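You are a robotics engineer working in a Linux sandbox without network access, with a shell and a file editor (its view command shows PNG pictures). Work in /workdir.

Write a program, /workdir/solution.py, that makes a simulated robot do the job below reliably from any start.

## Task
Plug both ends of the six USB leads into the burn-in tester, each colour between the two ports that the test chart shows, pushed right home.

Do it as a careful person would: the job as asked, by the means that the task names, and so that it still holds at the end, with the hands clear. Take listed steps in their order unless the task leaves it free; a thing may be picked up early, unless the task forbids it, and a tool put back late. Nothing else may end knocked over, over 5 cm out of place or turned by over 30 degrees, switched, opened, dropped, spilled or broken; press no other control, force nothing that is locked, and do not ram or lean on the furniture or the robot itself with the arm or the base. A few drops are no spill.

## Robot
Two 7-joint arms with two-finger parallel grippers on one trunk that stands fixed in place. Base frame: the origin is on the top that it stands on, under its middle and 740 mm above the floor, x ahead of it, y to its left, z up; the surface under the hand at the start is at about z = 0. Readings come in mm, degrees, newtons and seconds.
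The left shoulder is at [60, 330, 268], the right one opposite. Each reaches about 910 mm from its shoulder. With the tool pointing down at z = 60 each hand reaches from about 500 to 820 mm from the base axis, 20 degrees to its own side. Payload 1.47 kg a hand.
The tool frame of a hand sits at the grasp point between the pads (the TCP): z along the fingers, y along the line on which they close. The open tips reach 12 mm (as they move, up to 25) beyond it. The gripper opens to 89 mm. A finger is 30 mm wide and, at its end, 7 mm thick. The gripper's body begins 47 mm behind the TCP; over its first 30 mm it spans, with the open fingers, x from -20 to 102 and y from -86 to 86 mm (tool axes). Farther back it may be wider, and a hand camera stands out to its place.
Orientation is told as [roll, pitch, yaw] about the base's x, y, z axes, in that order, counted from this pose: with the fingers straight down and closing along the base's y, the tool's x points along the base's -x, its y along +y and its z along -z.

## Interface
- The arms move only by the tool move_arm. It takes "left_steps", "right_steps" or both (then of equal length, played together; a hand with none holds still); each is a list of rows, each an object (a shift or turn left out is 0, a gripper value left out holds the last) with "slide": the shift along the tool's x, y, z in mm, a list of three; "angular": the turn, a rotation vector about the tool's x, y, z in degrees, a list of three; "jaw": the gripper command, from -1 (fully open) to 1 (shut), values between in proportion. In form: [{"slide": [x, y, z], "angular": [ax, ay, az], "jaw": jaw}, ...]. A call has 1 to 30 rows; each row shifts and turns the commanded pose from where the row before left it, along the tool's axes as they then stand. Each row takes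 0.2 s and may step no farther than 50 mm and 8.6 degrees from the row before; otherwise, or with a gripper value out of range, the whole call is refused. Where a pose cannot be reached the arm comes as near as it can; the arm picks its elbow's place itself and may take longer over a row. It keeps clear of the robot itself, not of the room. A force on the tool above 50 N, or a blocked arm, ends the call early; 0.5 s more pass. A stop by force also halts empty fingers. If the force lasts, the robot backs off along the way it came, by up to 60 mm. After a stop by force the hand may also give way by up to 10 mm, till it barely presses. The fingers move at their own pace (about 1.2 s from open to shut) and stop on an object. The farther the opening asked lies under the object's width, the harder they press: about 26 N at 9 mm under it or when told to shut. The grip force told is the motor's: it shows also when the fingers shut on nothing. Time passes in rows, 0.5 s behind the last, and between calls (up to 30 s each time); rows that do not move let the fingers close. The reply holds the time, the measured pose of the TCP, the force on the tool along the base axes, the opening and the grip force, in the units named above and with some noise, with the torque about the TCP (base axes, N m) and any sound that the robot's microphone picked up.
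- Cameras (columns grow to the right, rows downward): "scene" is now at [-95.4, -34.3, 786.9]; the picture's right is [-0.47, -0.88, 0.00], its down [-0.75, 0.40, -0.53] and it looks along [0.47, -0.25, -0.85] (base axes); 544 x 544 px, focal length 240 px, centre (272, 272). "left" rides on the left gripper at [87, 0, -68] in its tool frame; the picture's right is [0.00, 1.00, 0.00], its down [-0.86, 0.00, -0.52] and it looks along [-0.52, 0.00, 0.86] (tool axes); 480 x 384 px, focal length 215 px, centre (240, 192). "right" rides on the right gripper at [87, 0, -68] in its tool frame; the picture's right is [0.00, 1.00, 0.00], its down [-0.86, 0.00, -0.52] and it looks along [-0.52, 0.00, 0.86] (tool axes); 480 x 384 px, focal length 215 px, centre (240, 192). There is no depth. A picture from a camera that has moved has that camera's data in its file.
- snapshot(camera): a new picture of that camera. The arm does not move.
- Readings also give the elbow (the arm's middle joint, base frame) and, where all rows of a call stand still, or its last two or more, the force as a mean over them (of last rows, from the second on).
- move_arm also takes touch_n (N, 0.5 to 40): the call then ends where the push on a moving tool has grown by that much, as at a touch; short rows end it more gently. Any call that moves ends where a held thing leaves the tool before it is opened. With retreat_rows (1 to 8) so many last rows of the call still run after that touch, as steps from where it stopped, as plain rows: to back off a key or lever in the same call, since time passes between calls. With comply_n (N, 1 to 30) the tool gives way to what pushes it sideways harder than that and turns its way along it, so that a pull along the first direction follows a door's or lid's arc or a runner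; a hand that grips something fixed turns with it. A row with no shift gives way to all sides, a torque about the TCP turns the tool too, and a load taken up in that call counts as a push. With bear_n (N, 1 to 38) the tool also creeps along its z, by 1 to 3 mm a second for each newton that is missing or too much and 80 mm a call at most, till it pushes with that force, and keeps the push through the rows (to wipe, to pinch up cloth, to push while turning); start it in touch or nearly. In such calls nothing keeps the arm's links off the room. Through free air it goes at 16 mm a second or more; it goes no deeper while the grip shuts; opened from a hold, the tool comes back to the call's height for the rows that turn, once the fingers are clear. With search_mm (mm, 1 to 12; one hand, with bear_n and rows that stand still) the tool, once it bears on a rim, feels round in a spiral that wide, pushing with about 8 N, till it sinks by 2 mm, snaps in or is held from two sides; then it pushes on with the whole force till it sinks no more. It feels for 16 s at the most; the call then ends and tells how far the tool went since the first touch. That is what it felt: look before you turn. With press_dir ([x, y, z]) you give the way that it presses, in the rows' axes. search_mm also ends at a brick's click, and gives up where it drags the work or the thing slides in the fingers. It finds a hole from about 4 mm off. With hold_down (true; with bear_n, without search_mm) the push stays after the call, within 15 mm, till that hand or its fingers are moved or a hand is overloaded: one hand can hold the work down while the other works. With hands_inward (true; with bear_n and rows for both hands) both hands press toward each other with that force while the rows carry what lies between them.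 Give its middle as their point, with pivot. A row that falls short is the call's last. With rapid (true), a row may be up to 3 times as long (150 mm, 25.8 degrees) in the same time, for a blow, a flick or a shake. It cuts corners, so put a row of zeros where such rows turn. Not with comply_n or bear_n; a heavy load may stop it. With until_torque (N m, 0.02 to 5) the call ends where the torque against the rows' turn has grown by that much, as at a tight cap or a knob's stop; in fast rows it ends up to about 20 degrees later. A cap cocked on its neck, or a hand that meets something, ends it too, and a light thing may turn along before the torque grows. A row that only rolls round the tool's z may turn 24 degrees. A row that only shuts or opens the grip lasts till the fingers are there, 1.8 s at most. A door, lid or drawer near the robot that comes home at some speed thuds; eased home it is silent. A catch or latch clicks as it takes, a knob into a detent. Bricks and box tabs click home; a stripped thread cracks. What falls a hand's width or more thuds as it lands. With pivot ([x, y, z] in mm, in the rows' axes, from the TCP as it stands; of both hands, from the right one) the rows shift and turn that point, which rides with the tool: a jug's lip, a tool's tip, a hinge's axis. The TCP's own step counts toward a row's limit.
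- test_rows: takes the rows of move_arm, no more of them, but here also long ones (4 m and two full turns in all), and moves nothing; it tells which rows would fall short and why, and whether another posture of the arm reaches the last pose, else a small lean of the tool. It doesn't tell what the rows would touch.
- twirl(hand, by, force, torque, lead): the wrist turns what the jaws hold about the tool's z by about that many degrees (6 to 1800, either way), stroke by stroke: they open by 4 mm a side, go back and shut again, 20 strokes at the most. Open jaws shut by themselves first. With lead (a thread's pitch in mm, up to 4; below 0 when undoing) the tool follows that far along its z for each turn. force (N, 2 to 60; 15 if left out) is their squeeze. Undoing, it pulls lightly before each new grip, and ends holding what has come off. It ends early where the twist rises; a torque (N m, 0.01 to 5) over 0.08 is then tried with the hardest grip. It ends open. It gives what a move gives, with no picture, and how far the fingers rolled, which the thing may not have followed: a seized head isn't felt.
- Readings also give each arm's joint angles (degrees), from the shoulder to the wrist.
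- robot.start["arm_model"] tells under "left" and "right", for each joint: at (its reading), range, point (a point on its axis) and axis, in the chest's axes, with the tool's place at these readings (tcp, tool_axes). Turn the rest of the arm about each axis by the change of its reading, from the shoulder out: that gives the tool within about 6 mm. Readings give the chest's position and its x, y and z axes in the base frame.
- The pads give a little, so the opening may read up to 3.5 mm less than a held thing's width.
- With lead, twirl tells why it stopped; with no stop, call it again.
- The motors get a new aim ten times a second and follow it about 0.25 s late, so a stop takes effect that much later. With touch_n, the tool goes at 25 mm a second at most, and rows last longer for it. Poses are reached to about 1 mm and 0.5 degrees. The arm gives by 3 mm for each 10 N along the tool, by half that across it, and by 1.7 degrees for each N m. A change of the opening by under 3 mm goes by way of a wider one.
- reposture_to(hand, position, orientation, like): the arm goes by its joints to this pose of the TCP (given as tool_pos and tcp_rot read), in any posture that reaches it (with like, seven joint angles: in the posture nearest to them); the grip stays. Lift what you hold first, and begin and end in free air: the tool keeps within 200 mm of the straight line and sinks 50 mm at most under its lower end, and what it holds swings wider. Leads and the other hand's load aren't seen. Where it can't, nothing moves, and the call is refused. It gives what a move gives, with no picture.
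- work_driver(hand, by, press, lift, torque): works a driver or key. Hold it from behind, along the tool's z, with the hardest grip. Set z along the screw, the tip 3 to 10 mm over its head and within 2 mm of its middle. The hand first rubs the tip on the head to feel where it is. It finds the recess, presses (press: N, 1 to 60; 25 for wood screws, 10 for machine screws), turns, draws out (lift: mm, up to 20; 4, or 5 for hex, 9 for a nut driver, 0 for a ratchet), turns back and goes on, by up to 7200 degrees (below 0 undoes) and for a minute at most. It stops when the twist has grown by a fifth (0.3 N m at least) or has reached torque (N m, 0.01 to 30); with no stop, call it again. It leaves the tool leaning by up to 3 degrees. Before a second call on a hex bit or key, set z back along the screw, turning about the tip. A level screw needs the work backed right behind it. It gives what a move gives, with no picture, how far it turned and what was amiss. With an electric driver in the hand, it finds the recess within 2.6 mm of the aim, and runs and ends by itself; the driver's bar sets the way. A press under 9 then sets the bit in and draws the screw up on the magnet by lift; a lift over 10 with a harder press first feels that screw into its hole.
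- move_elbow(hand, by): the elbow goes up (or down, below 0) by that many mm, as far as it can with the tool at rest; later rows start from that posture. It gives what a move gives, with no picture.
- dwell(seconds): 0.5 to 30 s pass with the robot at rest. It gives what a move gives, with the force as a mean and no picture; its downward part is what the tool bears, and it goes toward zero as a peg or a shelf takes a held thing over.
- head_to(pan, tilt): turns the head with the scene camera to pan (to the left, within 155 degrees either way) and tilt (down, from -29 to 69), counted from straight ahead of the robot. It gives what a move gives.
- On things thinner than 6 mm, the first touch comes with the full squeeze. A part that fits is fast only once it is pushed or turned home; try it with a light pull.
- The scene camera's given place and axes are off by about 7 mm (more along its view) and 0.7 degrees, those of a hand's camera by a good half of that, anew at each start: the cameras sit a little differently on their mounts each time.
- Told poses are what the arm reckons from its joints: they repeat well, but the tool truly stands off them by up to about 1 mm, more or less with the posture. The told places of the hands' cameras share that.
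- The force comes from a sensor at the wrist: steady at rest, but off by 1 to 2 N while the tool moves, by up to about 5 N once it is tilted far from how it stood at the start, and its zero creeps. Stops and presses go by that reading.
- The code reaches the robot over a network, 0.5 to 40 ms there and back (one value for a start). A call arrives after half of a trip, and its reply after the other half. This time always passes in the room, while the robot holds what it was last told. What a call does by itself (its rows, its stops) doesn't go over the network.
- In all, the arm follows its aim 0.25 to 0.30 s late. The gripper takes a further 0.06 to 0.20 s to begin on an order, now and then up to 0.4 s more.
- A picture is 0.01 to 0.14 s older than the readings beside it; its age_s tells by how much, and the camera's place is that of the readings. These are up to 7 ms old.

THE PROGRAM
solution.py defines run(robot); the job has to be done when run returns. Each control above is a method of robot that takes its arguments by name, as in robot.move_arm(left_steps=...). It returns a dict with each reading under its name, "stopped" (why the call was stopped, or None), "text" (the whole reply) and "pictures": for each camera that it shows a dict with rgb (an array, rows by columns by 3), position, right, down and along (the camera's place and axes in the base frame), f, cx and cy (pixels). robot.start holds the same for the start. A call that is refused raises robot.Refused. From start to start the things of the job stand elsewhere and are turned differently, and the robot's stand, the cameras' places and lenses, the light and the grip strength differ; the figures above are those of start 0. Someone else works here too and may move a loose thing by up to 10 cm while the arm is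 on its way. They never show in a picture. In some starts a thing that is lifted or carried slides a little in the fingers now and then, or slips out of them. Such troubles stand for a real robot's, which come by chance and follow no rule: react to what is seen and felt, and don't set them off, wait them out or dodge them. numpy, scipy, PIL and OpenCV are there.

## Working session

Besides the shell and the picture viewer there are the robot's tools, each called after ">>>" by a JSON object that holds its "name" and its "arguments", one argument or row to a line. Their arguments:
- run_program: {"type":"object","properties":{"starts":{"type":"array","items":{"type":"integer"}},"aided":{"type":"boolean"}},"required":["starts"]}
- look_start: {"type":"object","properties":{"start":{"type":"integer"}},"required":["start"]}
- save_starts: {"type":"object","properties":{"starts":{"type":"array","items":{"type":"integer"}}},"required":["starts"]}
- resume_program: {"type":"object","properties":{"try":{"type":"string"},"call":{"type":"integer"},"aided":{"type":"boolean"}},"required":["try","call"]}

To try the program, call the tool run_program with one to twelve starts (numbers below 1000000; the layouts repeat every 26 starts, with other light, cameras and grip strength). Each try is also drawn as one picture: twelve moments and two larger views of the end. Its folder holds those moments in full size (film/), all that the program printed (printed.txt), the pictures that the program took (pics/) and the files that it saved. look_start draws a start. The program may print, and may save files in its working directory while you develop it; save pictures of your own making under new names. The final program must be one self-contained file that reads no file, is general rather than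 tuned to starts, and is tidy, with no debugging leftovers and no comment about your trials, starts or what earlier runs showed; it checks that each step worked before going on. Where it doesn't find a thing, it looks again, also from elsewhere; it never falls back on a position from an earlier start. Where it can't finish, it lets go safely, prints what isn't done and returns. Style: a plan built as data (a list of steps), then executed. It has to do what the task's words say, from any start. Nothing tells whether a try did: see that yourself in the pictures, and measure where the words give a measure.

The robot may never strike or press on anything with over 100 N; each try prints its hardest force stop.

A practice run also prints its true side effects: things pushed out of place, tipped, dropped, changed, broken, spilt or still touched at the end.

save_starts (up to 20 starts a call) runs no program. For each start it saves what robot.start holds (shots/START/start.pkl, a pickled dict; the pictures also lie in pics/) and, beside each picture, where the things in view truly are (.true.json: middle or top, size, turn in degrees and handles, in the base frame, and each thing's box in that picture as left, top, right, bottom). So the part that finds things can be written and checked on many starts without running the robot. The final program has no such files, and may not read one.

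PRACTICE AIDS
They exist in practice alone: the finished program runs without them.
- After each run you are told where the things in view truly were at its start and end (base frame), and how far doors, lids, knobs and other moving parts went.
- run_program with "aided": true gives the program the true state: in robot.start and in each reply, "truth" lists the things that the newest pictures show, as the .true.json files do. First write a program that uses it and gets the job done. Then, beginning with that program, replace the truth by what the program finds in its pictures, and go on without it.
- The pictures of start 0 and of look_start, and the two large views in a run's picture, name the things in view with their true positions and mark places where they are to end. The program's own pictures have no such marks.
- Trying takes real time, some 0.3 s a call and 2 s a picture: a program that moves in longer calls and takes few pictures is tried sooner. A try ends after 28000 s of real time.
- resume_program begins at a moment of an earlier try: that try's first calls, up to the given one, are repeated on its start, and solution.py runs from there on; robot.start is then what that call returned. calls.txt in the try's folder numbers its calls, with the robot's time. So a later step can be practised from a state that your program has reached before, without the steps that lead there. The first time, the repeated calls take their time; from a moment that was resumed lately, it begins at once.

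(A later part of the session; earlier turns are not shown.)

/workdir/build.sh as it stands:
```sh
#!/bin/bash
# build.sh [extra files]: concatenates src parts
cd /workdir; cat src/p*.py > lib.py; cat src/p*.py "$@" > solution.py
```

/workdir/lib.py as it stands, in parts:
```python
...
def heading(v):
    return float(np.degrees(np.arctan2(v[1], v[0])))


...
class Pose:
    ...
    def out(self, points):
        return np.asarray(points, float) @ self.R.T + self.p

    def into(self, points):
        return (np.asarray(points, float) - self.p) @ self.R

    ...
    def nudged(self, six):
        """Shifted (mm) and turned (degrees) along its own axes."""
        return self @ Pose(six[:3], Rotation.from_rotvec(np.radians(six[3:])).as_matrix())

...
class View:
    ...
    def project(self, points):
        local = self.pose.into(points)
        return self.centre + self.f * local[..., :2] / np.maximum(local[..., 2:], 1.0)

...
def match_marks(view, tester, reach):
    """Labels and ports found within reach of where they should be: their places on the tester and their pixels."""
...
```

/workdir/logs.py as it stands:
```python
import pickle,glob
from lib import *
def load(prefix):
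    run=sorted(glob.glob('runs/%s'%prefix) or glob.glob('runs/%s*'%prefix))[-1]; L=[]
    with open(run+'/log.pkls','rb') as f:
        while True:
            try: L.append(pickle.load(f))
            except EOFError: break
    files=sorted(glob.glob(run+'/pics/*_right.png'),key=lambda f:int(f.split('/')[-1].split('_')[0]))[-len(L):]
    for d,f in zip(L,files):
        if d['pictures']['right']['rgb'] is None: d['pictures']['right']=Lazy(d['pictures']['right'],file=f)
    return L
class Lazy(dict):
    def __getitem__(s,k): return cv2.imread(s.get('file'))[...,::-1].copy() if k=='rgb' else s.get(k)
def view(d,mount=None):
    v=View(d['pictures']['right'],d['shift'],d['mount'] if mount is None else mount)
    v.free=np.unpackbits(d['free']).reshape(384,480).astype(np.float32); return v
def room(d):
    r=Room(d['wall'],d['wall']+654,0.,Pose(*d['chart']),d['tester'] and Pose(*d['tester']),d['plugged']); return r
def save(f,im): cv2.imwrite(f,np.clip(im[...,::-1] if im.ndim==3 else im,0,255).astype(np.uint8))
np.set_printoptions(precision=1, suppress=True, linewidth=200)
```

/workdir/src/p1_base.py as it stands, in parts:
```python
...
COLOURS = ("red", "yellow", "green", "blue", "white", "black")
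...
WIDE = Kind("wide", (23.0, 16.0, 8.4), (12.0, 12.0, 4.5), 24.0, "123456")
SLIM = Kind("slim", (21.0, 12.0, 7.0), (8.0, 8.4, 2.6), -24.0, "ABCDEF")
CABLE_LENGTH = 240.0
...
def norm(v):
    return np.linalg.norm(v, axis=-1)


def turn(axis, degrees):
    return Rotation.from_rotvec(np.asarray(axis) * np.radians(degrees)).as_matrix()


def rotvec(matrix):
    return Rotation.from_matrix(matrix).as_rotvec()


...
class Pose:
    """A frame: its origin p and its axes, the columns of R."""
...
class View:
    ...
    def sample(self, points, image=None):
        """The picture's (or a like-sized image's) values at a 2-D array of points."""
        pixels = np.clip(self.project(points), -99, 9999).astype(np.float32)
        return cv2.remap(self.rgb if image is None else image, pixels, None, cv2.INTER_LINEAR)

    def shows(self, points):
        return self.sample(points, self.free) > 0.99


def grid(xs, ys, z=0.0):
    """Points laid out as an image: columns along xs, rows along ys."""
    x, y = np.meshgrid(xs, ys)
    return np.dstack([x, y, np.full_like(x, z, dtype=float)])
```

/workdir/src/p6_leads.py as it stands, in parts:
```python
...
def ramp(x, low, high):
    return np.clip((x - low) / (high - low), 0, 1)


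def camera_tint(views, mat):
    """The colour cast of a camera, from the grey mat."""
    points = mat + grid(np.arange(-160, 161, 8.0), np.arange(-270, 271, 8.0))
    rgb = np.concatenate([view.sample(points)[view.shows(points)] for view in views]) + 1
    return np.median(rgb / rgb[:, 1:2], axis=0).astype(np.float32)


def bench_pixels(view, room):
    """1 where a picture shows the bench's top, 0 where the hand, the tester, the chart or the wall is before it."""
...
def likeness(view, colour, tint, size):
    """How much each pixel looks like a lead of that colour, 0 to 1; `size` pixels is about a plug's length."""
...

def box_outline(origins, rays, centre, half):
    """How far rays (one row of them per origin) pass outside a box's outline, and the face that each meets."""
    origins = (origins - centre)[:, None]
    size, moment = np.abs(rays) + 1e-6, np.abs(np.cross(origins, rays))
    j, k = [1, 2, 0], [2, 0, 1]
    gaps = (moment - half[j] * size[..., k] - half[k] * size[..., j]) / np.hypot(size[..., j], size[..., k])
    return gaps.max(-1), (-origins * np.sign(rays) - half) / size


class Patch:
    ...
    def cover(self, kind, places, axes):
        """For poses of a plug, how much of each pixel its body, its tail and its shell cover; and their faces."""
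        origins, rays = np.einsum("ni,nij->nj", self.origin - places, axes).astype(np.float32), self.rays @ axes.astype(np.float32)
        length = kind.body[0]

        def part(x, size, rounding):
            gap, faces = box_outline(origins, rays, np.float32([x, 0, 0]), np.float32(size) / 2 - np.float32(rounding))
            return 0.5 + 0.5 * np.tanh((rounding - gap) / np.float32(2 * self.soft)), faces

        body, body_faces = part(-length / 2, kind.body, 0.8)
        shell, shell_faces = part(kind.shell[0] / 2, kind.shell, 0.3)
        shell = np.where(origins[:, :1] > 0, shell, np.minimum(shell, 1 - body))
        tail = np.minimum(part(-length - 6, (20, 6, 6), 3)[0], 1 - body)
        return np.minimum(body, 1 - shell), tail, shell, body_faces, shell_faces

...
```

```bash
cd /workdir && pkill -f t_plug.py; cat t_crop.py; cat > t_crop2.py <<'EOF'
from logs import *
import sys
rows=[]
for n in sys.argv[1:]:
  row=[]
  for s in (0,1,2,3,5):
    A=load('013_start%d'%s); T={t['name']:t for d in A for t in d['truth']}
    for d in [d for d in A if d['tag'].startswith(n)][:2]:
        v=view(d); c=v.project(np.array(T[n+' plug']['centre']))
        im=cv2.getRectSubPix(v.rgb,(76,76),tuple(map(float,c)))
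        row.append(cv2.resize(im,(190,190),interpolation=cv2.INTER_CUBIC))
  while len(row)<10: row.append(row[0]*0)
  rows.append(np.hstack(row))
save('tmp/a.png',np.vstack(rows))
EOF
python3 t_crop2.py "black wide" "black slim" "green wide" "white slim" "blue slim"
```

```text
from logs import *
rows=[]
Ls={s:load('013_start%d'%s) for s in (0,1,2,3,4,5,7,11)}
for c in COLOURS:
  for k in ('wide','slim'):
    ims=[]
    for s,L in Ls.items():
        T={t['name']:t for d in L for t in d['truth']}; n=f'{c} {k} plug'
        for d in L:
            if d['tag'].startswith(n):
                v=view(d); p=v.project(T[n]['centre'])
                ims.append(cv2.resize(cv2.getRectSubPix(v.rgb,(60,64),tuple(p)),None,fx=2,fy=2,interpolation=cv2.INTER_CUBIC))
    ims+=[ims[0]*0]*(16-len(ims)); rows.append(np.hstack(ims))
save('tmp/a.png',np.vstack(rows))
```

View /workdir/tmp/a.png

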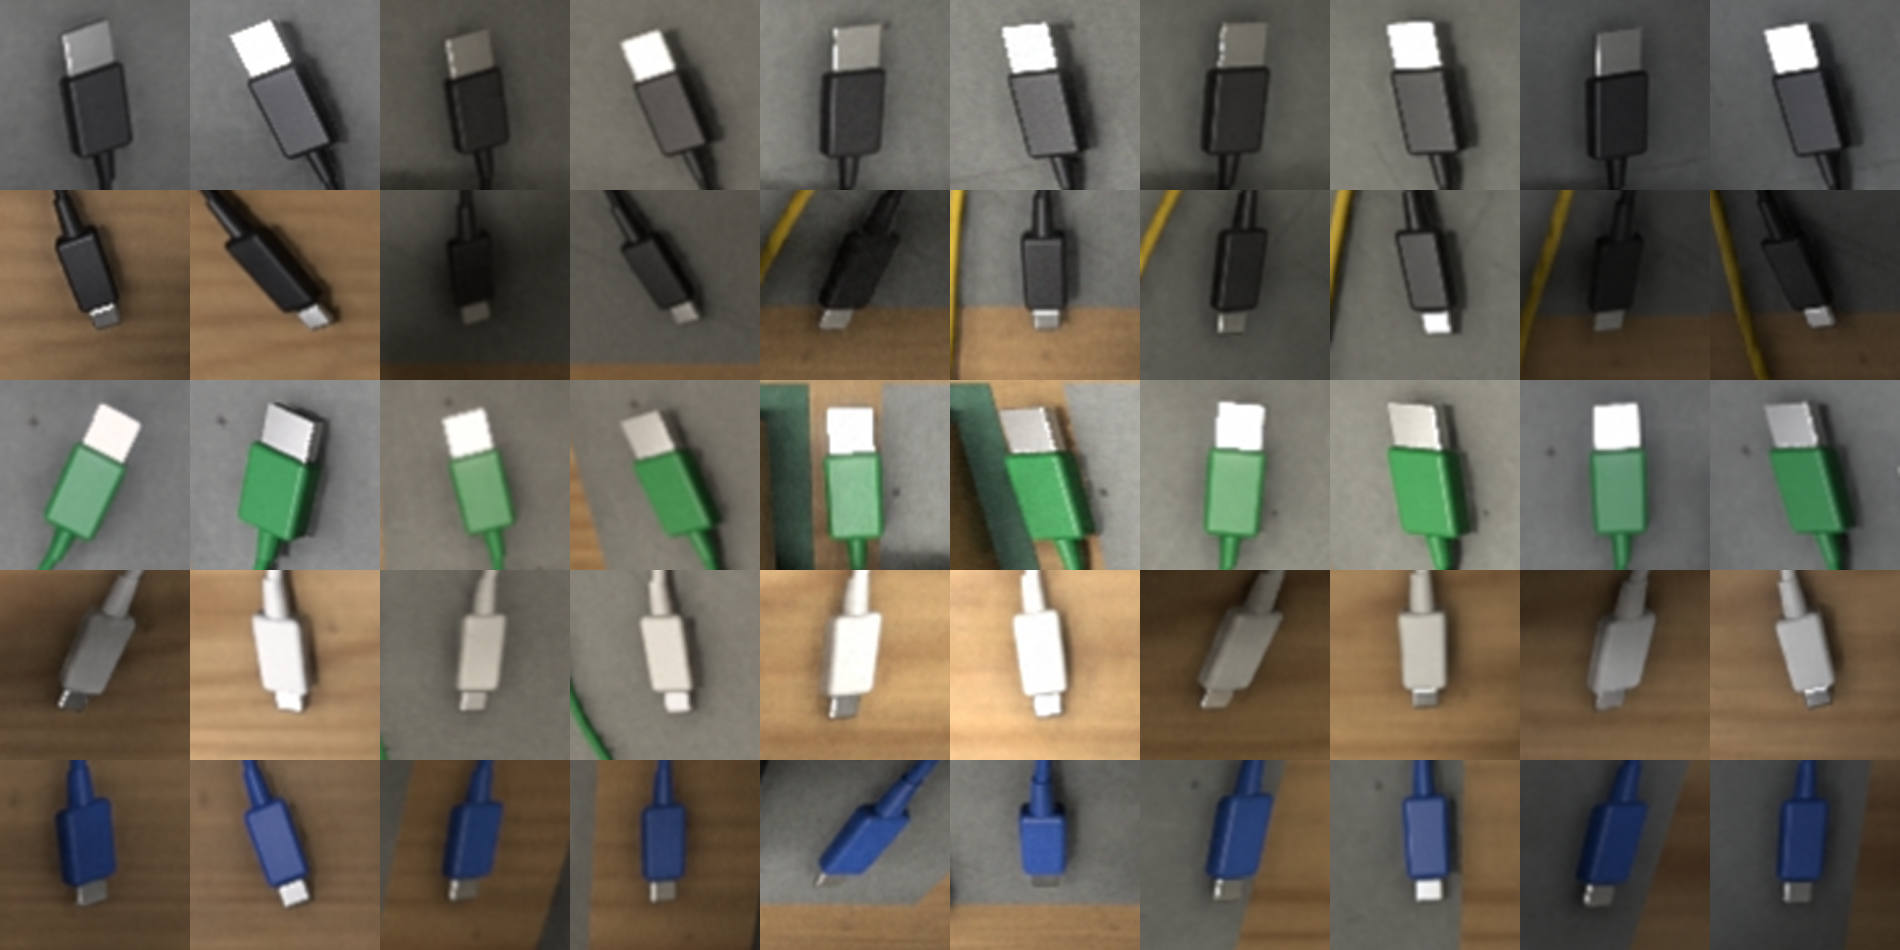

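```bash
cd /workdir && cat > t_cal.py <<'EOF'
from logs import *
np.set_printoptions(precision=2)
for s in (0,1,2,3,4,5,7,8,9,10,11):
    A=load('013_start%d'%s); T={t['name']:t for d in A for t in d['truth']}; R=room(A[-1])
    V=[view(d,A[-1]['mount']) for d in A if d['tag'].startswith('calib')]; t=R.tester
    M=[match_marks(v,t,3) for v in V]
    def res(x,n):
        x=np.r_[x,np.zeros(16-len(x))]
        P=t.nudged(x[:6]); out=[]
        for v,(pl,px) in zip(V,M):
            l=v.told.nudged(x[6:12]).into(P.out(pl)); q=l[:,:2]/l[:,2:]
            out.append((v.centre+x[14:16]+v.f*(1+x[12]/100)*q*(1+x[13]/100*(q**2).sum(1,keepdims=True))-px).ravel())
        return np.concatenate(out)
    g=T['burn-in tester']; print(s,g['centre'],g['yaw'],g['foot_top_z'],'f',V[0].f,[len(m[0]) for m in M])
    for n in (12,14):
        r=least_squares(res,np.r_[np.zeros(6),A[-1]['mount'],np.zeros(n-12)],args=(n,),loss='soft_l1',f_scale=.5)
        P=t.nudged(r.x[:6]); print('   ',n,P.p,round(heading(P.R[:,0]),1),np.degrees(P.R[:2,2]),r.x[6:],'rms %.2f'%np.sqrt(np.mean(r.fun**2)))
EOF
python3 t_cal.py
```

```text
0 [343.0, -333.0, 26.0] -91.0 [1.0, 51.0] f 215.4 [24, 17, 19, 15, 19, 21]
    12 [ 343.88 -331.98   50.24] -91.4 [ 0.08 -0.1 ] [ 2.71  2.17  3.03 -0.41 -0.25 -0.2 ] rms 0.20
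    14 [ 343.87 -331.98   50.2 ] -91.4 [ 0.05 -0.1 ] [ 2.7   2.28  2.61 -0.37 -0.25 -0.2   0.23  0.16] rms 0.20
1 [352.0, -297.0, 25.0] -58.0 [0.0, 50.0] f 215.4 [23, 21, 20, 17, 18, 22]
    12 [ 352.46 -297.39   48.65] -58.0 [0.3 0.1] [ 3.33  1.1  -8.18  0.6  -0.24 -0.09] rms 0.21
    14 [ 352.46 -297.38   48.65] -58.0 [0.31 0.11] [ 3.33  1.05 -7.97  0.59 -0.24 -0.09 -0.13 -0.01] rms 0.21
2 [414.0, -199.0, 25.0] -105.0 [0.0, 50.0] f 215.4 [23, 23, 15, 17, 17, 16, 21]
    12 [ 414.09 -198.96   49.02] -104.7 [ 0.08 -0.03] [ 2.53 -0.02  3.16  0.19  0.04 -0.18] rms 0.24
    14 [ 414.08 -198.96   49.01] -104.7 [ 0.07 -0.03] [ 2.52  0.02  2.99  0.2   0.04 -0.18  0.08  0.08] rms 0.24
3 [402.0, -368.0, 26.0] -91.0 [0.0, 52.0] f 215.4 [24, 24, 17, 19, 17, 19, 21]
    12 [ 402.3  -368.36   50.11] -91.5 [-0.75  0.19] [ 0.56  1.45  2.56 -0.44  0.04 -0.15] rms 0.24
    14 [ 402.29 -368.36   50.1 ] -91.5 [-0.78  0.19] [ 0.55  1.56  2.09 -0.4   0.04 -0.15  0.28  0.09] rms 0.24
4 [246.0, -448.0, 26.0] -90.0 [1.0, 51.0] f 215.4 [24, 15, 19, 13, 18, 21]
    12 [ 246.41 -448.64   51.54] -89.6 [ 0.09 -0.11] [ 4.29  2.    4.33 -0.17  0.1   0.06] rms 0.25
    14 [ 246.4  -448.63   51.51] -89.7 [ 0.08 -0.1 ] [ 4.31  2.03  4.22 -0.16  0.09  0.06  0.03  0.12] rms 0.25
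5 [397.0, -334.0, 26.0] -74.0 [0.0, 52.0] f 215.4 [22, 21, 14, 17, 15, 16, 22]
    12 [ 396.33 -333.71   49.68] -74.3 [ 0.45 -0.35] [ 1.46  4.16 -0.59  0.12 -0.25  0.3 ] rms 0.29
    14 [ 396.34 -333.71   49.67] -74.3 [ 0.46 -0.35] [ 1.47  4.11 -0.35  0.1  -0.25  0.3  -0.21  0.13] rms 0.29
7 [393.0, -216.0, 25.0] -101.0 [0.0, 50.0] f 215.4 [23, 23, 15, 16, 16, 19, 21]
    12 [ 394.72 -215.55   49.32] -99.6 [ 0.14 -0.21] [-1.1   1.17  3.6  -0.05 -0.13 -0.14] rms 0.42
    14 [ 394.71 -215.55   49.33] -99.6 [ 0.15 -0.21] [-1.1   1.16  3.59 -0.05 -0.13 -0.14  0.02 -0.05] rms 0.42Traceback (most recent call last):
  File "/workdir/t_cal.py", line 14, in <module>
    g=T['burn-in tester']; print(s,g['centre'],g['yaw'],g['foot_top_z'],'f',V[0].f,[len(m[0]) for m in M])
      ~^^^^^^^^^^^^^^^^^^
KeyError: 'burn-in tester'
```

```bash
cd /workdir && cp src/p6_leads.py tmp/p6_old.py && python3 - <<'EOF'
s=open('src/p6_leads.py').read()
i=s.index('def box_outline')
open('src/p6_leads.py','w').write(s[:i])
EOF
cat > src/p6b_plugs.py <<'EOF'
# ---------------------------------------------------------------- seeing a plug
# A plug's pose has its origin where the shell leaves the body, x toward the tip and y across the width.

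def box_edges(size, middle, skip_rear=False):
    """Points along a box's edges, with the normals of the two faces that meet there."""
    rows, half = [], np.array(size) / 2
    for along, (a, b) in zip((X, Y, Z), ((Y, Z), (X, Z), (X, Y))):
        count = max(1, round(size @ along / 3))
        for first, second in ((s * a, t * b) for s in (-1, 1) for t in (-1, 1)):
            if not (skip_rear and first[0] < 0):
                rows += [(middle * X + half * (first + second + k * along), first, second) for k in (np.arange(count) * 2 + 1) / count - 1]
    return np.float32(rows).transpose(1, 0, 2)


class PlugShape:
    def __init__(self, kind):
        length = kind.body[0]
        body, shell = box_edges(kind.body, -length / 2), box_edges(kind.shell, kind.shell[0] / 2, True)
        self.kind, self.on_body = kind, np.r_[np.ones(body.shape[1]), np.zeros(shell.shape[1])].astype(np.float32)
        self.points, self.first, self.second = np.concatenate([body, shell], 1)
        self.tail = np.float32([(-length - d, 0, 0) for d in (2.5, 5, 7.5, 10)])
        self.tail_radii = np.float32([3.0, 2.8, 2.6, 2.4])
        self.core = np.float32([(-length * a, kind.body[1] * b, 0) for a in (0.15, 0.38, 0.62, 0.85) for b in (-0.3, 0, 0.3)])


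SHAPES = {kind: PlugShape(kind) for kind in (WIDE, SLIM)}


class Evidence:
    """A picture prepared for judging poses of a plug of one colour."""

    def __init__(self, view, like):
        self.view, self.like = view, like
        image = np.dstack([np.log(view.rgb + 12), like]).astype(np.float32)
        self.images = {reach: cv2.GaussianBlur(image, (0, 0), 0.6 * reach) for reach in (3.0, 1.7, 1.0)}

    def score(self, shape, places, axes, reach):
        """For each pose, how well its edges and its colour agree with the picture, about 0 to 1."""
        view = self.view
        axes, places = (view.pose.R.T @ axes).astype(np.float32), view.pose.into(places).astype(np.float32)
        eye = -np.einsum("ni,nij->nj", places, axes)

        def project(points):
            local = axes @ points.T + places[..., None]
            return (local[:, 0] + 1j * local[:, 1]) * (np.float32(view.f) / local[:, 2]) + np.complex64(complex(*view.centre))

        def read(image, pixels):
            return cv2.remap(image, np.ascontiguousarray(pixels, np.complex64).view(np.float32).reshape(*pixels.shape, 2), None, cv2.INTER_LINEAR)

        a, b = ((eye @ n.T - (shape.points * n).sum(1)) / norm(eye)[:, None] for n in (shape.first, shape.second))
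        pixels, tail = project(shape.points), project(shape.tail)
        run = project(shape.points + np.cross(shape.first, shape.second)) - pixels
        scale, across = np.float32(view.f) / places[:, 2:], 1j * np.exp(1j * np.angle(tail[:, :1] - tail[:, -1:]))
        outline = (a * b < 0).astype(np.float32)
        weight = (outline + 0.35 * ramp(np.minimum(a, b), 0.15, 0.4)) * np.minimum(np.abs(run) / scale, 1) * (0.6 + 0.4 * shape.on_body)
        outward = -1j * np.sign(a) * run / (np.abs(run) + 1e-6)
        sides = np.tile(np.hstack([across, -across]), len(shape.tail))
        pixels, outward = np.hstack([pixels, tail.repeat(2, 1) + sides * scale * shape.tail_radii.repeat(2)]), np.hstack([outward, sides])
        weight, coloured = (np.hstack([part, np.ones(sides.shape, np.float32)]) for part in (weight, outline * shape.on_body))
        step = read(self.images[reach], pixels - reach * outward) - read(self.images[reach], pixels + reach * outward)
        contrast = np.sqrt(np.einsum("nki,nki->nk", step[..., :3], step[..., :3]))
        agreement = contrast / (contrast + 0.35) + 0.5 * coloured * step[..., 3]
        agreement = 0.4 + (agreement - 0.4) * read(view.free, pixels)
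        core = project(shape.core)
        filled = 0.4 + (np.sqrt(read(self.like, core)) - 0.4) * read(view.free, core)
        return (agreement * weight).sum(1) / weight.sum(1) + 0.25 * filled.mean(1) - 0.2


def plug_places(evidence, points, count):
    """Those of a block of points (planes, rows, columns) that the pictures show inside a plug-sized spot."""
    answers, flat = [], points.reshape(-1, *points.shape[2:])
    for item in evidence:
        scale = item.view.f / norm(points.mean((0, 1, 2)) - item.view.pose.p)
        spot = cv2.GaussianBlur(item.like, (0, 0), 4.5 * scale) - 0.6 * cv2.GaussianBlur(item.like, (0, 0), 14 * scale)
        answers.append(np.where(item.view.shows(flat), item.view.sample(flat, spot), 0.15).reshape(points.shape[:3]))
    answer = 0.3 * np.min(answers, 0) + 0.7 * np.mean(answers, 0)
    peaks = (answer == ndimage.maximum_filter(answer, 7)) & (answer > max(0.16, 0.6 * answer.max()))
    return points[peaks][np.argsort(-answer[peaks])][:count]


def lowest_point(kind, places, axes):
    """The height of the lowest corner for poses of a plug."""
    rise = axes[..., 2, :]
    return places[..., 2] + np.minimum(-rise[..., 0] * kind.body[0] - np.abs(rise) @ kind.body, rise[..., 0] * kind.shell[0] - np.abs(rise) @ kind.shell) / 2


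def climb(merit, kind, places, axes, stages, freedom=np.ones(6)):
    """Improves poses by ever finer random trials; a stage is (poses kept, rounds, mm, pixels). Gives the best and its merit."""
    random, middle, trials = np.random.default_rng(0), kind.body[0] * 0.4, 48
    centres, merits = places - axes[..., 0] * middle, merit(places, axes, stages[0][3])
    shares = np.log(9.5 / np.arange(1, 10))
    for keep, rounds, mm, reach in stages:
        chosen, merits = [], merits.copy()
        while len(chosen) < keep and merits.max() > -9:
            chosen.append(np.argmax(merits))
            merits[(np.abs(np.einsum("nij,ij->nj", axes, axes[chosen[-1]])).min(1) > np.cos(mm / 5)) & (axes[..., 0] @ axes[chosen[-1], :, 0] > 0)
                   & (norm(centres - centres[chosen[-1]]) < 2 * mm)] = -10
        centres, axes = centres[chosen], axes[chosen]
        spread = np.tile(np.diag(mm * freedom * (1, 1, 1, 0.1, 0.07, 0.07) + 1e-6) ** 2, (len(chosen), 1, 1))
        for _ in range(rounds):
            moves = random.normal(size=(len(chosen), trials, 6)) @ np.linalg.cholesky(spread).transpose(0, 2, 1)
            turned = (axes[:, None] @ Rotation.from_rotvec(moves[..., 3:].reshape(-1, 3)).as_matrix().reshape(-1, trials, 3, 3)).reshape(-1, 3, 3)
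            shifted = (centres[:, None] + moves[..., :3] @ axes.transpose(0, 2, 1)).reshape(-1, 3)
            order = np.argsort(-merit(shifted + turned[..., 0] * middle, turned, reach).reshape(-1, trials))
            best = np.take_along_axis(moves, order[:, :len(shares), None], 1)
            move = shares @ best / shares.sum()
            spread = 0.6 * spread + 0.4 * np.einsum("k,nki,nkj->nij", shares / shares.sum(), best, best)
            centres, axes = centres + np.einsum("nij,nj->ni", axes, move[:, :3]), axes @ Rotation.from_rotvec(move[:, 3:]).as_matrix()
        merits = merit(centres + axes[..., 0] * middle, axes, reach)
    i = np.argmax(merits)
    return Pose(centres[i] + axes[i, :, 0] * middle, axes[i]), float(merits[i])


PLUG_TURNS = np.array([turn(Z, yaw) @ turn(Y, dip) @ turn(X, roll) for dip, every in ((-25, 30), (0, 15), (25, 20), (50, 30), (75, 60))
                       for yaw in range(0, 360, every) for roll in (-45, 0, 45, 90)])


def find_plug(evidence, kind, points, flatness):
    """A plug among some points: its pose, z upward, and its merit. `flatness` is the bonus for lying flat."""
    def merit(places, axes, reach):
        low = lowest_point(kind, places, axes) + 1
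        return np.mean([item.score(SHAPES[kind], places, axes, reach) for item in evidence], 0) - 0.03 * np.maximum(-low - 1, 0) \
            - 0.03 * ramp(low, 1, 5) - flatness * np.tanh(4 * norm(axes[:, :2, 2]))

    spots = plug_places(evidence, points, 3)
    if not len(spots):
        return None, 0.0
    axes = np.tile(PLUG_TURNS, (len(spots), 1, 1))
    places = spots.repeat(len(PLUG_TURNS), 0) + axes[..., 0] * kind.body[0] / 2
    pose, best = climb(merit, kind, places, axes, ((16, 5, 2.5, 3.0), (6, 8, 1.2, 1.7), (3, 12, 0.6, 1.0)))
    return (pose if pose.R[2, 2] > 0 else pose @ Pose(R=turn(X, 180))), best


EOF
sed -i 's/SLIM = Kind("slim", (21.0, 12.0, 7.0), (8.0, 8.4, 2.6)/SLIM = Kind("slim", (22.0, 12.3, 7.0), (7.0, 8.3, 2.6)/' src/p1_base.py
mv src/p6_leads.py src/p6a_leads.py
cat > t_plug.py <<'EOF'
from logs import *
import sys,time
from multiprocessing import Pool
FL=float(sys.argv[1])
def job(s):
    out=[]
    A=load('013_start%d'%s); T={t['name']:t for d in A for t in d['truth']}; R=room(A[-1])
    tint=camera_tint([view(d) for d in A if d['tag'].startswith('over')],np.array([R.chart.p[0]-188,R.wall_y+347,0]))
    for c in COLOURS:
        for k in (WIDE,SLIM):
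            n=f'{c} {k.name} plug'; V=[view(d) for d in A if d['tag'].startswith(n)]
            if len(V)<2 or (len(sys.argv)>2 and sys.argv[2] not in n): continue
            for v in V: v.bench=bench_pixels(v,R); v.free=v.bench
            g=T[n]; ce=np.array(g['centre']); t=time.time()
            ev=[Evidence(v,likeness(v,c,tint,40)) for v in V]
            pts=np.stack([grid(np.arange(-30,31,2.)+ce[0],np.arange(-30,31,2.)+ce[1],z) for z in np.arange(2,30,2.)])
            P,sc=find_plug(ev,k,pts,FL); t=time.time()-t
            sc2=find_plug(ev,WIDE if k is SLIM else SLIM,pts,FL)[1]
            if P is None: print(s,n,'none'); continue
            G=Pose(ce,turn(Z,g['yaw']+(90 if k is WIDE else -90))@turn(Y,90-g['tilt']))
            out.append((s,n,np.r_[G.into(P.out([(k.shell[0]-k.body[0])/2,0,0])),np.degrees(rotvec(G.R.T@P.R)),sc*100,(sc-sc2)*100,t]))
    return out
E={}
for s,n,e in sum(Pool(2).map(job,(0,1,2,3,4,5,7,11)),[]):
    if norm(e[:3]+Z)>2.5 or abs(e[3])>12 or abs(e[4:6]).max()>6 or e[7]<2: print(s,n,e)
    else: E.setdefault(n,[]).append(e)
for n,e in E.items(): print(n,len(e),np.mean(e,0),np.std(e,0)[:8])
EOF
./build.sh; export OMP_NUM_THREADS=1 OPENBLAS_NUM_THREADS=1; time python3 t_plug.py 0
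```

```text
0 red wide plug [ 0.4  0.4 -0.6 -3.2 -1.4 -0.6 52.3 -6.8  0.1]
0 red slim plug [ -3.8  -2.8   3.4 -44.4  -7.8 -11.6  53.4  11.9   0.1]
0 yellow wide plug [  1.7  -1.7  -0.2 -12.    0.6  -5.2  52.8  -4.3   0.1]
0 yellow slim plug [ -0.4  -1.1   1.2 -60.   -2.   -0.6  52.4   8.9   0.1]
0 green wide plug [  0.3   1.    1.9 -74.1  -1.7   1.2  49.3  -7.9   0.1]
0 green slim plug [ 2.  -0.5  2.4 82.9 -5.7  7.4 56.1 12.7  0.1]
0 blue wide plug [ 1.5 -2.9 -0.8 -6.1  0.4 -6.  48.2 -8.3  0.1]
0 blue slim plug [  0.5  -0.8   1.8 -81.9  -5.8  -2.3  56.7  12.8   0.1]
0 white wide plug [  0.6   0.6   0.8 -19.3  -0.5  -0.2  52.8   1.2   0.2]
0 black wide plug [ 1.5 -0.4 -1.3 -4.2  0.9 -0.5 48.4 -9.2  0.2]
1 red wide plug [ 0.2 -0.3 -0.8 -1.8 -1.8 -0.3 52.7 -3.9  0.2]
1 red slim plug [ -3.6   1.4   3.7  53.  -11.3   5.3  48.2   6.5   0.1]
1 yellow wide plug [ 0.8 -0.4 -1.4 -1.4 -0.2  0.7 53.  -2.2  0.1]
1 yellow slim plug [ -0.1  -0.1   0.8 -74.5  -0.4   0.1  55.3   9.8   0.1]
1 green wide plug [  0.6  -0.9   3.  -73.3  -0.8   0.5  47.5  -8.    0.1]
1 green slim plug [  1.9   1.2   0.4 -82.9  -1.3   0.3  53.2  12.9   0.1]
1 blue wide plug [-0.1  0.6  0.4 -0.5 -3.5  0.5 56.7  0.5  0.1]
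1 blue slim plug [ -0.7  -2.    2.1 -46.4  -3.6  -4.8  54.3  11.9   0.1]
1 white wide plug [-0.2 -0.7 -0.4 -4.2 -0.2  0.3 55.3  0.9  0.2]
1 black wide plug [ 0.7 -0.2 -1.2 -2.6 -0.1  0.2 53.5 -4.   0.2]
2 red wide plug [ 0.1  0.3 -0.8 -0.8 -1.7 -0.8 53.5 -4.4  0.2]
2 red slim plug [ 0.2 -0.2  2.2 81.9 -4.9  5.4 54.9 11.5  0.1]
2 yellow wide plug [ 0.5  0.5 -0.8 -2.1 -0.8  0.6 54.4 -1.7  0.2]
2 yellow slim plug [-3.5  2.4 -1.7  5.7  0.9  4.5 48.   4.9  0.1]
2 green wide plug [ 0.6 -1.5 -1.3  1.2  1.5 -4.1 52.9 -5.9  0.2]
2 green slim plug [ 1.4  1.7  3.5 46.7 -7.2  9.9 52.5 10.8  0.1]
2 blue wide plug [ 0.3  1.   3.  69.2  0.5  1.5 48.6 -7.5  0.2]
2 blue slim plug [ -4.2   1.4   0.1 -34.   -1.3   4.   47.3   8.3   0.1]
2 black wide plug [ 0.6  0.3 -0.8 -2.5 -1.3 -0.5 51.2 -7.5  0.2]
2 black slim plug [ -0.9  -0.3  -1.  -13.3  -0.7  -1.1  54.    8.1   0.2]
3 red wide plug [ 1.4 -0.1 -2.4 -1.9  0.8 -0.  53.1 -4.9  0.2]
3 red slim plug [  0.7   0.7   2.4 -78.8  -5.7  -4.1  57.8  10.6   0.1]
3 yellow wide plug [ 1.9  0.6 -1.1 -4.   0.   0.4 53.3 -2.6  0.2]
3 yellow slim plug [ -2.1   1.2   2.2 -89.   -7.5  -4.8  47.9   5.3   0.1]
3 green wide plug [ 1.6 -1.8 -1.2  1.5  2.3 -3.2 51.4 -5.3  0.2]
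3 blue slim plug [ -1.5   0.8   1.5 -76.5  -2.9  -1.6  56.5  11.8   0.1]
3 white wide plug [ 0.3  0.4  0.7 20.1 -2.2 -0.2 53.8 -0.3  0.2]
3 black wide plug [ 1.3 -0.5 -0.3  8.1 -1.1  0.2 51.3 -7.1  0.2]
3 black slim plug [ 1.1  0.8  1.3 60.9 -2.5  2.9 56.  17.2  0.2]
4 red wide plug [ 0.1 -0.9 -1.2 -1.9  1.8 -1.6 53.1 -4.8  0.2]
4 red slim plug [ -6.9   3.6   6.3  22.5 -49.5 133.5  48.2   5.7   0.1]
4 yellow wide plug [-0.3 -0.5 -0.6 -1.1  2.1 -0.1 55.4 -0.8  0.2]
4 yellow slim plug [ -0.1   0.6   1.2 -70.8  -0.9  -1.   56.   10.2   0.1]
4 green wide plug [  0.9  -0.5   3.6 -71.2  -3.2   0.4  53.1  -2.7   0.2]
4 green slim plug [-3.8 -0.4 -0.5  2.8 -2.5 -3.7 52.6  9.7  0.1]
4 blue wide plug [ 1.1 -0.6 -0.3  0.5  2.  -1.5 55.6 -0.9  0.2]
4 blue slim plug [-0.2  1.   1.2 77.7 -0.9  2.1 59.2 12.6  0.1]
4 white wide plug [  0.4  -0.2   1.3 -18.6  -1.7  -0.3  58.    4.8   0.2]
4 black wide plug [ 1.3 -1.1  0.8  3.6 -2.5 -0.1 52.9 -8.8  0.2]
4 black slim plug [ 1.3 -0.7  2.  59.6 -2.5  0.4 54.5  8.2  0.2]
5 red wide plug [ 0.6 -0.6  2.5 89.  -3.6  1.6 52.4 -5.2  0.2]
5 red slim plug [  1.1   1.    1.2 -79.6  -2.6  -0.3  57.3  11.5   0.1]
5 yellow wide plug [  0.3   0.8   3.  -89.8  -2.2  -3.2  52.6  -3.4   0.2]
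5 yellow slim plug [-0.4 -1.2  2.2 73.8 -5.5  2.2 56.4  9.4  0.1]
5 green wide plug [ 1.9 -2.9 -1.   1.2  2.8 -3.8 50.1 -4.8  0.2]
5 blue wide plug [-0.4 -0.2 -0.3 -2.   0.6 -0.7 48.6 -5.8  0.2]
5 blue slim plug [ -0.3  -1.3   1.3 -58.1  -1.1   0.   56.9  12.5   0.1]
5 white wide plug [ 0.2 -1.   1.1 20.  -0.4 -0.5 56.5  0.5  0.2]
5 black wide plug [ -0.7  -1.1   3.4 -77.7  -2.7  -0.2  52.1  -6.    0.2]
5 black slim plug [-1.2 -0.3 -0.5 17.6 -1.  -0.6 53.5  8.8  0.2]
7 red wide plug [ 0.9 -0.   0.1 -3.9 -2.   0.  53.3 -3.9  0.1]
7 red slim plug [-0.5  0.4  1.7 78.1 -1.8  3.8 52.9 11.2  0.1]
7 yellow wide plug [ 1.5 -0.2 -0.5 -4.  -1.6  0.3 52.7 -3.7  0.1]
7 yellow slim plug [-3.6  0.9  0.6 10.2 -8.1 -2.3 48.2  6.4  0.1]
7 green wide plug [  0.6  -1.    5.3 -64.   -6.   -6.5  47.3  -8.    0.1]
7 blue wide plug [ 1.1  0.1  0.1 -2.8 -0.6  0.9 55.5 -2.4  0.1]
7 blue slim plug [  1.7   0.8   0.9 -74.9  -1.8   2.2  49.    8.3   0.1]
7 white wide plug [ 0.7  0.5  0.8 19.2 -0.4  0.2 53.8  1.3  0.2]
7 black wide plug [ 0.9 -0.4 -0.9 -4.5  0.3  1.3 50.  -6.   0.2]
11 red wide plug [-0.   0.1 -1.2 -1.9 -0.1  0.2 54.9 -5.4  0.2]
11 red slim plug [  0.9  -1.3   2.  -78.5  -2.6  -5.6  57.1  13.4   0.1]
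11 yellow wide plug [-1.  -0.2 -0.9 -2.4  0.6 -0.1 54.9 -4.1  0.2]
11 yellow slim plug [  0.8  -0.2   1.  -56.5  -1.2   1.1  58.9  11.    0.1]
11 green wide plug [ 1.4 -2.4 -1.   1.6  0.4 -4.2 53.1 -4.6  0.1]
11 green slim plug [ 1.1 -0.5  2.1 79.6 -5.7  3.2 60.2 12.6  0.1]
11 blue wide plug [-0.6  0.3 -1.   1.7  1.1  0.1 51.  -7.6  0.2]
11 blue slim plug [-4.2 -1.9  0.1  5.3 -5.1 -3.9 50.7  8.4  0.1]
11 black wide plug [ 1.1  0.2 -1.5 -0.   1.4  0.3 50.6 -9.9  0.2]
white slim plug 8 [-0.   0.2 -1.2  3.4  2.1  0.9 58.5 14.3  0.2] [0.5 0.9 0.4 5.8 1.4 0.6 2.3 1.1]
black slim plug 2 [-0.3 -0.6 -1.9  4.1  0.7 -0.5 60.1 15.2  0.2] [0.5 0.2 0.1 0.9 0.8 0.2 2.2 1.3]
white wide plug 2 [-0.4  0.1 -0.4  0.4 -2.   0.1 57.2  5.3  0.2] [0.  0.  0.2 3.3 0.5 0.  1.5 0.7]
green slim plug 3 [-0.8  0.7 -1.5 -3.5  2.1  0.2 53.   9.7  0.1] [0.5 0.7 0.2 1.3 1.1 0.4 0.5 0.6]
real	0m17.140s
user	0m32.674s
sys	0m0.501s
```

```bash
cd /workdir && sed -i 's/outward = -1j \* np.sign(a)/outward = 1j * np.sign(a)/' src/p6b_plugs.py && ./build.sh; export OMP_NUM_THREADS=1 OPENBLAS_NUM_THREADS=1; python3 t_plug.py 0 | tail -40
```

```text
2 white wide plug [ -0.1  -0.   -0.  -13.6  -2.   -0.5  71.8  -2.7   0.2]
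2 white slim plug [  0.2  -0.9   0.6 -69.5  -1.3  -0.5  80.6  20.6   0.2]
3 red slim plug [  0.    0.5  -1.1 -13.3  -0.3  -0.3  87.1  24.9   0.2]
3 blue slim plug [ -1.3   0.6  -1.  -15.5   0.2  -0.2  80.8  21.3   0.1]
3 white wide plug [  1.1   0.4   1.8 -88.   -2.1  -2.8  75.2  -7.9   0.2]
3 white slim plug [ -1.5  -0.1   0.5 -68.2  -0.8   0.9  78.6  16.3   0.2]
4 red wide plug [  0.4  -0.2   0.  -12.8  -0.4   0.1  89.3  13.2   0.2]
4 red slim plug [ -5.7   4.6   3.8  25.5 -20.1 141.   60.3   8.2   0.1]
4 yellow wide plug [ 0.5 -0.6  0.4 13.4 -1.5 -0.  86.  13.   0.2]
4 blue wide plug [ 1.1 -0.2  0.8 20.6 -0.3 -0.9 81.9  7.7  0.2]
4 blue slim plug [-0.4  0.5  0.2 29.  -0.3 -0.3 87.4 24.3  0.2]
4 white wide plug [  0.6  -0.4   0.9 -21.8  -0.   -0.2  80.1  -4.3   0.2]
4 white slim plug [ -4.9   0.1   1.  -49.8  -0.3   0.4  75.1  16.8   0.2]
4 black slim plug [-0.1 -0.2 -0.8 14.4  1.5  0.2 71.3 22.1  0.2]
5 red wide plug [  0.6  -0.6   0.7 -20.3  -0.3  -1.2  87.1  11.4   0.2]
5 red slim plug [  0.2   0.5  -0.8 -13.2  -1.4  -1.1  86.6  20.6   0.2]
5 yellow wide plug [ -0.1   0.4   0.7 -21.8  -0.6  -0.5  78.5   7.4   0.2]
5 white wide plug [  0.5  -1.    2.4 -88.   -0.8  -2.   76.9  -6.8   0.2]
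5 black wide plug [ 0.4 -0.7 -0.3 17.6 -0.1 -0.7 77.4 17.9  0.2]
5 black slim plug [ -1.8  -0.2  -0.  -27.5  -2.1  -1.1  66.2  11.4   0.2]
7 red wide plug [  1.   -0.   -0.1 -12.2  -0.6   0.2  83.8   9.5   0.2]
7 yellow slim plug [-1.2  1.9 -2.3 -0.3 -0.1 -0.3 72.3 20.   0.2]
7 white wide plug [ 1.2  0.5  2.1 89.7  0.1  0.7 77.2 -3.9  0.2]
7 white slim plug [ -0.1   0.3   1.  -82.8  -3.7  -0.1  85.   21.4   0.1]
7 black wide plug [ 0.6 -0.8 -0.2 16.4 -0.6  1.1 75.1 15.3  0.2]
11 red wide plug [  0.2  -0.1  -0.4 -20.8  -0.6  -0.6  88.7   7.7   0.2]
11 red slim plug [ 0.2 -0.2 -1.7 13.3  0.1 -0.4 86.7 27.6  0.2]
11 white wide plug [ 0.1  0.1 -1.  -5.5 -1.6  0.3 74.5 -0.4  0.2]
11 white slim plug [ -0.4  -0.6   0.6 -38.   -1.    1.8  74.   15.3   0.1]
red wide plug 3 [ 0.8 -0.  -1.1 -7.   0.2 -0.2 85.2  8.9  0.2] [0.4 0.3 0.8 3.3 1.1 0.2 2.5 2.3]
red slim plug 4 [-0.7 -0.3 -1.4  4.8  0.4 -0.4 81.  24.2  0.2] [0.5 0.3 0.1 9.7 0.4 0.5 5.3 3. ]
yellow wide plug 6 [ 0.9  0.1 -0.8  0.  -0.   0.3 79.4  7.9  0.2] [0.7 0.4 0.3 7.5 0.2 0.3 3.4 3.2]
green wide plug 8 [ 0.4 -0.5 -0.6 -5.6 -0.2 -0.3 78.8 10.8  0.2] [0.5 0.7 0.5 0.9 0.7 0.3 3.4 1.7]
green slim plug 8 [-0.4  0.1 -2.1  1.1  0.3 -0.1 78.6 22.2  0.1] [1.1 0.7 0.3 4.4 0.7 0.6 3.8 1.8]
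blue wide plug 6 [ 0.5 -0.1 -0.3  6.1 -1.  -0.1 82.7 11.   0.2] [0.6 0.3 0.4 6.8 0.6 0.4 1.2 1.5]
blue slim plug 6 [-0.6 -0.5 -1.5 -4.4  1.   0.1 77.  19.6  0.1] [0.4 0.5 0.3 7.4 2.  1.  3.8 2.3]
black wide plug 6 [ 0.8 -0.3 -1.3 -3.2  0.2  0.1 77.8 13.4  0.2] [0.5 0.4 0.4 6.  0.6 0.5 3.  5.7]
black slim plug 4 [-0.4  0.1 -2.1  0.4  0.2 -0.  75.  17.5  0.2] [0.3 0.6 0.2 1.5 0.2 0.5 2.9 3.7]
yellow slim plug 5 [-0.4  0.1 -1.8 -1.1  1.2 -0.3 79.9 20.5  0.2] [0.5 0.5 0.4 3.2 0.8 0.2 2.6 2.8]
white slim plug 1 [ 0.2  0.9 -1.4 -5.7  3.5 -0.3 75.1 17.7  0.2] [0. 0. 0. 0. 0. 0. 0. 0.]
```

```bash
cd /workdir && python3 - <<'EOF'
s=open('src/p6b_plugs.py').read()
a=s.index("        outline = (a * b < 0)"); b=s.index("def plug_places")
s=s[:a]+'''        sides = np.tile(np.hstack([across, -across]), len(shape.tail))
        outline, length, on_body = (np.hstack([part, np.ones(sides.shape, np.float32)])
                                    for part in (a * b < 0, np.minimum(np.abs(run) / scale, 1), shape.on_body + 0 * a))
        crease = np.hstack([ramp(np.minimum(a, b), 0.12, 0.35), np.zeros(sides.shape, np.float32)])
        outward = np.hstack([1j * np.sign(a) * run / (np.abs(run) + 1e-6), sides])
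        pixels = np.hstack([pixels, tail.repeat(2, 1)]) + outward * outline * scale * shape.radii
        step = read(self.images[reach], pixels - reach * outward) - read(self.images[reach], pixels + reach * outward)
        contrast = np.sqrt(np.einsum("nki,nki->nk", step[..., :3], step[..., :3]))
        edge = contrast / (contrast + 0.35)
        agreement = outline * (edge - 0.3 + on_body * (0.5 * step[..., 3] - 0.1)) + 0.5 * crease * (edge - 0.25)
        core = project(shape.core)
        filled = 0.4 + (np.sqrt(read(self.like, core)) - 0.4) * read(view.free, core)
        return ((0.15 * outline + (agreement - 0.15 * outline) * read(view.free, pixels)) * length).sum(1) / shape.girth + 0.25 * filled.mean(1)


'''+s[b:]
s=s.replace('''        body, shell = box_edges(kind.body, -length / 2), box_edges(kind.shell, kind.shell[0] / 2, True)
''','''        body, shell = box_edges(np.array(kind.body) - 2, -length / 2), box_edges(kind.shell, kind.shell[0] / 2, True)
''').replace('''        self.tail_radii = np.float32([3.0, 2.8, 2.6, 2.4])
''','''        self.radii = np.float32(np.r_[self.on_body, np.repeat([3.0, 2.8, 2.6, 2.4], 2)])    # of the edges and the tail
        self.girth = len(self.points) / 2 + 8
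''')
s=s.replace("((16, 5, 2.5, 3.0), (6, 8, 1.2, 1.7), (3, 12, 0.6, 1.0))","((24, 6, 2.5, 3.0), (12, 12, 1.4, 1.7), (6, 18, 0.8, 1.0))")
open('src/p6b_plugs.py','w').write(s)
EOF
./build.sh; export OMP_NUM_THREADS=1 OPENBLAS_NUM_THREADS=1; python3 t_plug.py 0 | tail -40
```

```text
1 white slim plug [-0.   1.3 -0.7 18.7  0.3  0.1 59.3 22.   0.2]
4 green slim plug [ -1.2   0.6  -1.2 -12.1   0.3   0.3  69.1  33.1   0.2]
4 white slim plug [ -3.3   0.6   0.5 -32.6  -0.6   1.7  58.7  18.6   0.2]
7 yellow slim plug [-0.8  2.  -2.4  0.7  0.3  0.1 60.7 24.6  0.2]
red wide plug 8 [ 0.5 -0.  -0.5 -0.2 -1.  -0.1 71.5 20.2  0.2] [0.3 0.3 0.7 0.6 1.2 0.3 1.7 1.8]
red slim plug 8 [-0.3 -0.1 -1.3  3.4  0.7 -0.5 67.7 27.5  0.2] [0.5 0.5 0.5 4.6 0.8 0.5 7.  5. ]
yellow wide plug 8 [ 0.6 -0.1 -0.7 -1.8 -0.5  0.2 63.5 17.4  0.2] [0.7 0.5 0.4 2.1 0.6 0.3 2.6 2.5]
yellow slim plug 7 [-0.5  0.1 -1.5  4.   1.6 -0.1 64.9 27.1  0.2] [0.4 0.6 0.5 3.8 1.3 0.6 4.2 1.7]
green wide plug 8 [ 0.5 -0.3 -0.5 -0.7  0.3  0.  62.8 18.5  0.2] [0.5 0.7 0.6 3.5 0.9 0.3 3.  1.4]
green slim plug 7 [-0.2  0.  -1.8  4.2  1.1 -0.5 67.5 30.1  0.2] [0.9 0.7 0.3 2.2 1.  0.3 3.  1.1]
blue wide plug 7 [ 0.6 -0.1 -0.4  0.2 -0.2 -0.3 65.4 18.   0.2] [0.6 0.4 0.2 6.3 1.7 0.9 2.7 1.3]
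blue slim plug 8 [-0.6 -0.2 -1.4  1.9  0.6 -0.1 66.2 27.3  0.2] [0.4 0.7 0.6 4.1 0.3 0.3 4.7 3.4]
white wide plug 8 [ 0.1 -0.  -0.5 -1.1 -0.3  0.1 59.3  7.3  0.3] [0.4 0.6 0.4 2.3 1.  0.5 2.4 3.3]
white slim plug 6 [ 0.  -0.2 -1.5 -0.6  2.4  0.4 62.7 23.9  0.2] [0.5 0.6 0.4 2.5 1.9 0.8 2.6 2.6]
black wide plug 8 [ 0.7 -0.3 -0.7  0.3 -1.1  0.2 63.3 24.4  0.3] [0.4 0.4 0.5 0.5 0.8 0.5 2.9 1.7]
black slim plug 6 [-0.3 -0.2 -1.5  0.6  0.9 -0.5 61.4 22.   0.2] [0.2 0.5 0.6 1.1 0.6 0.4 3.8 3.4]
```

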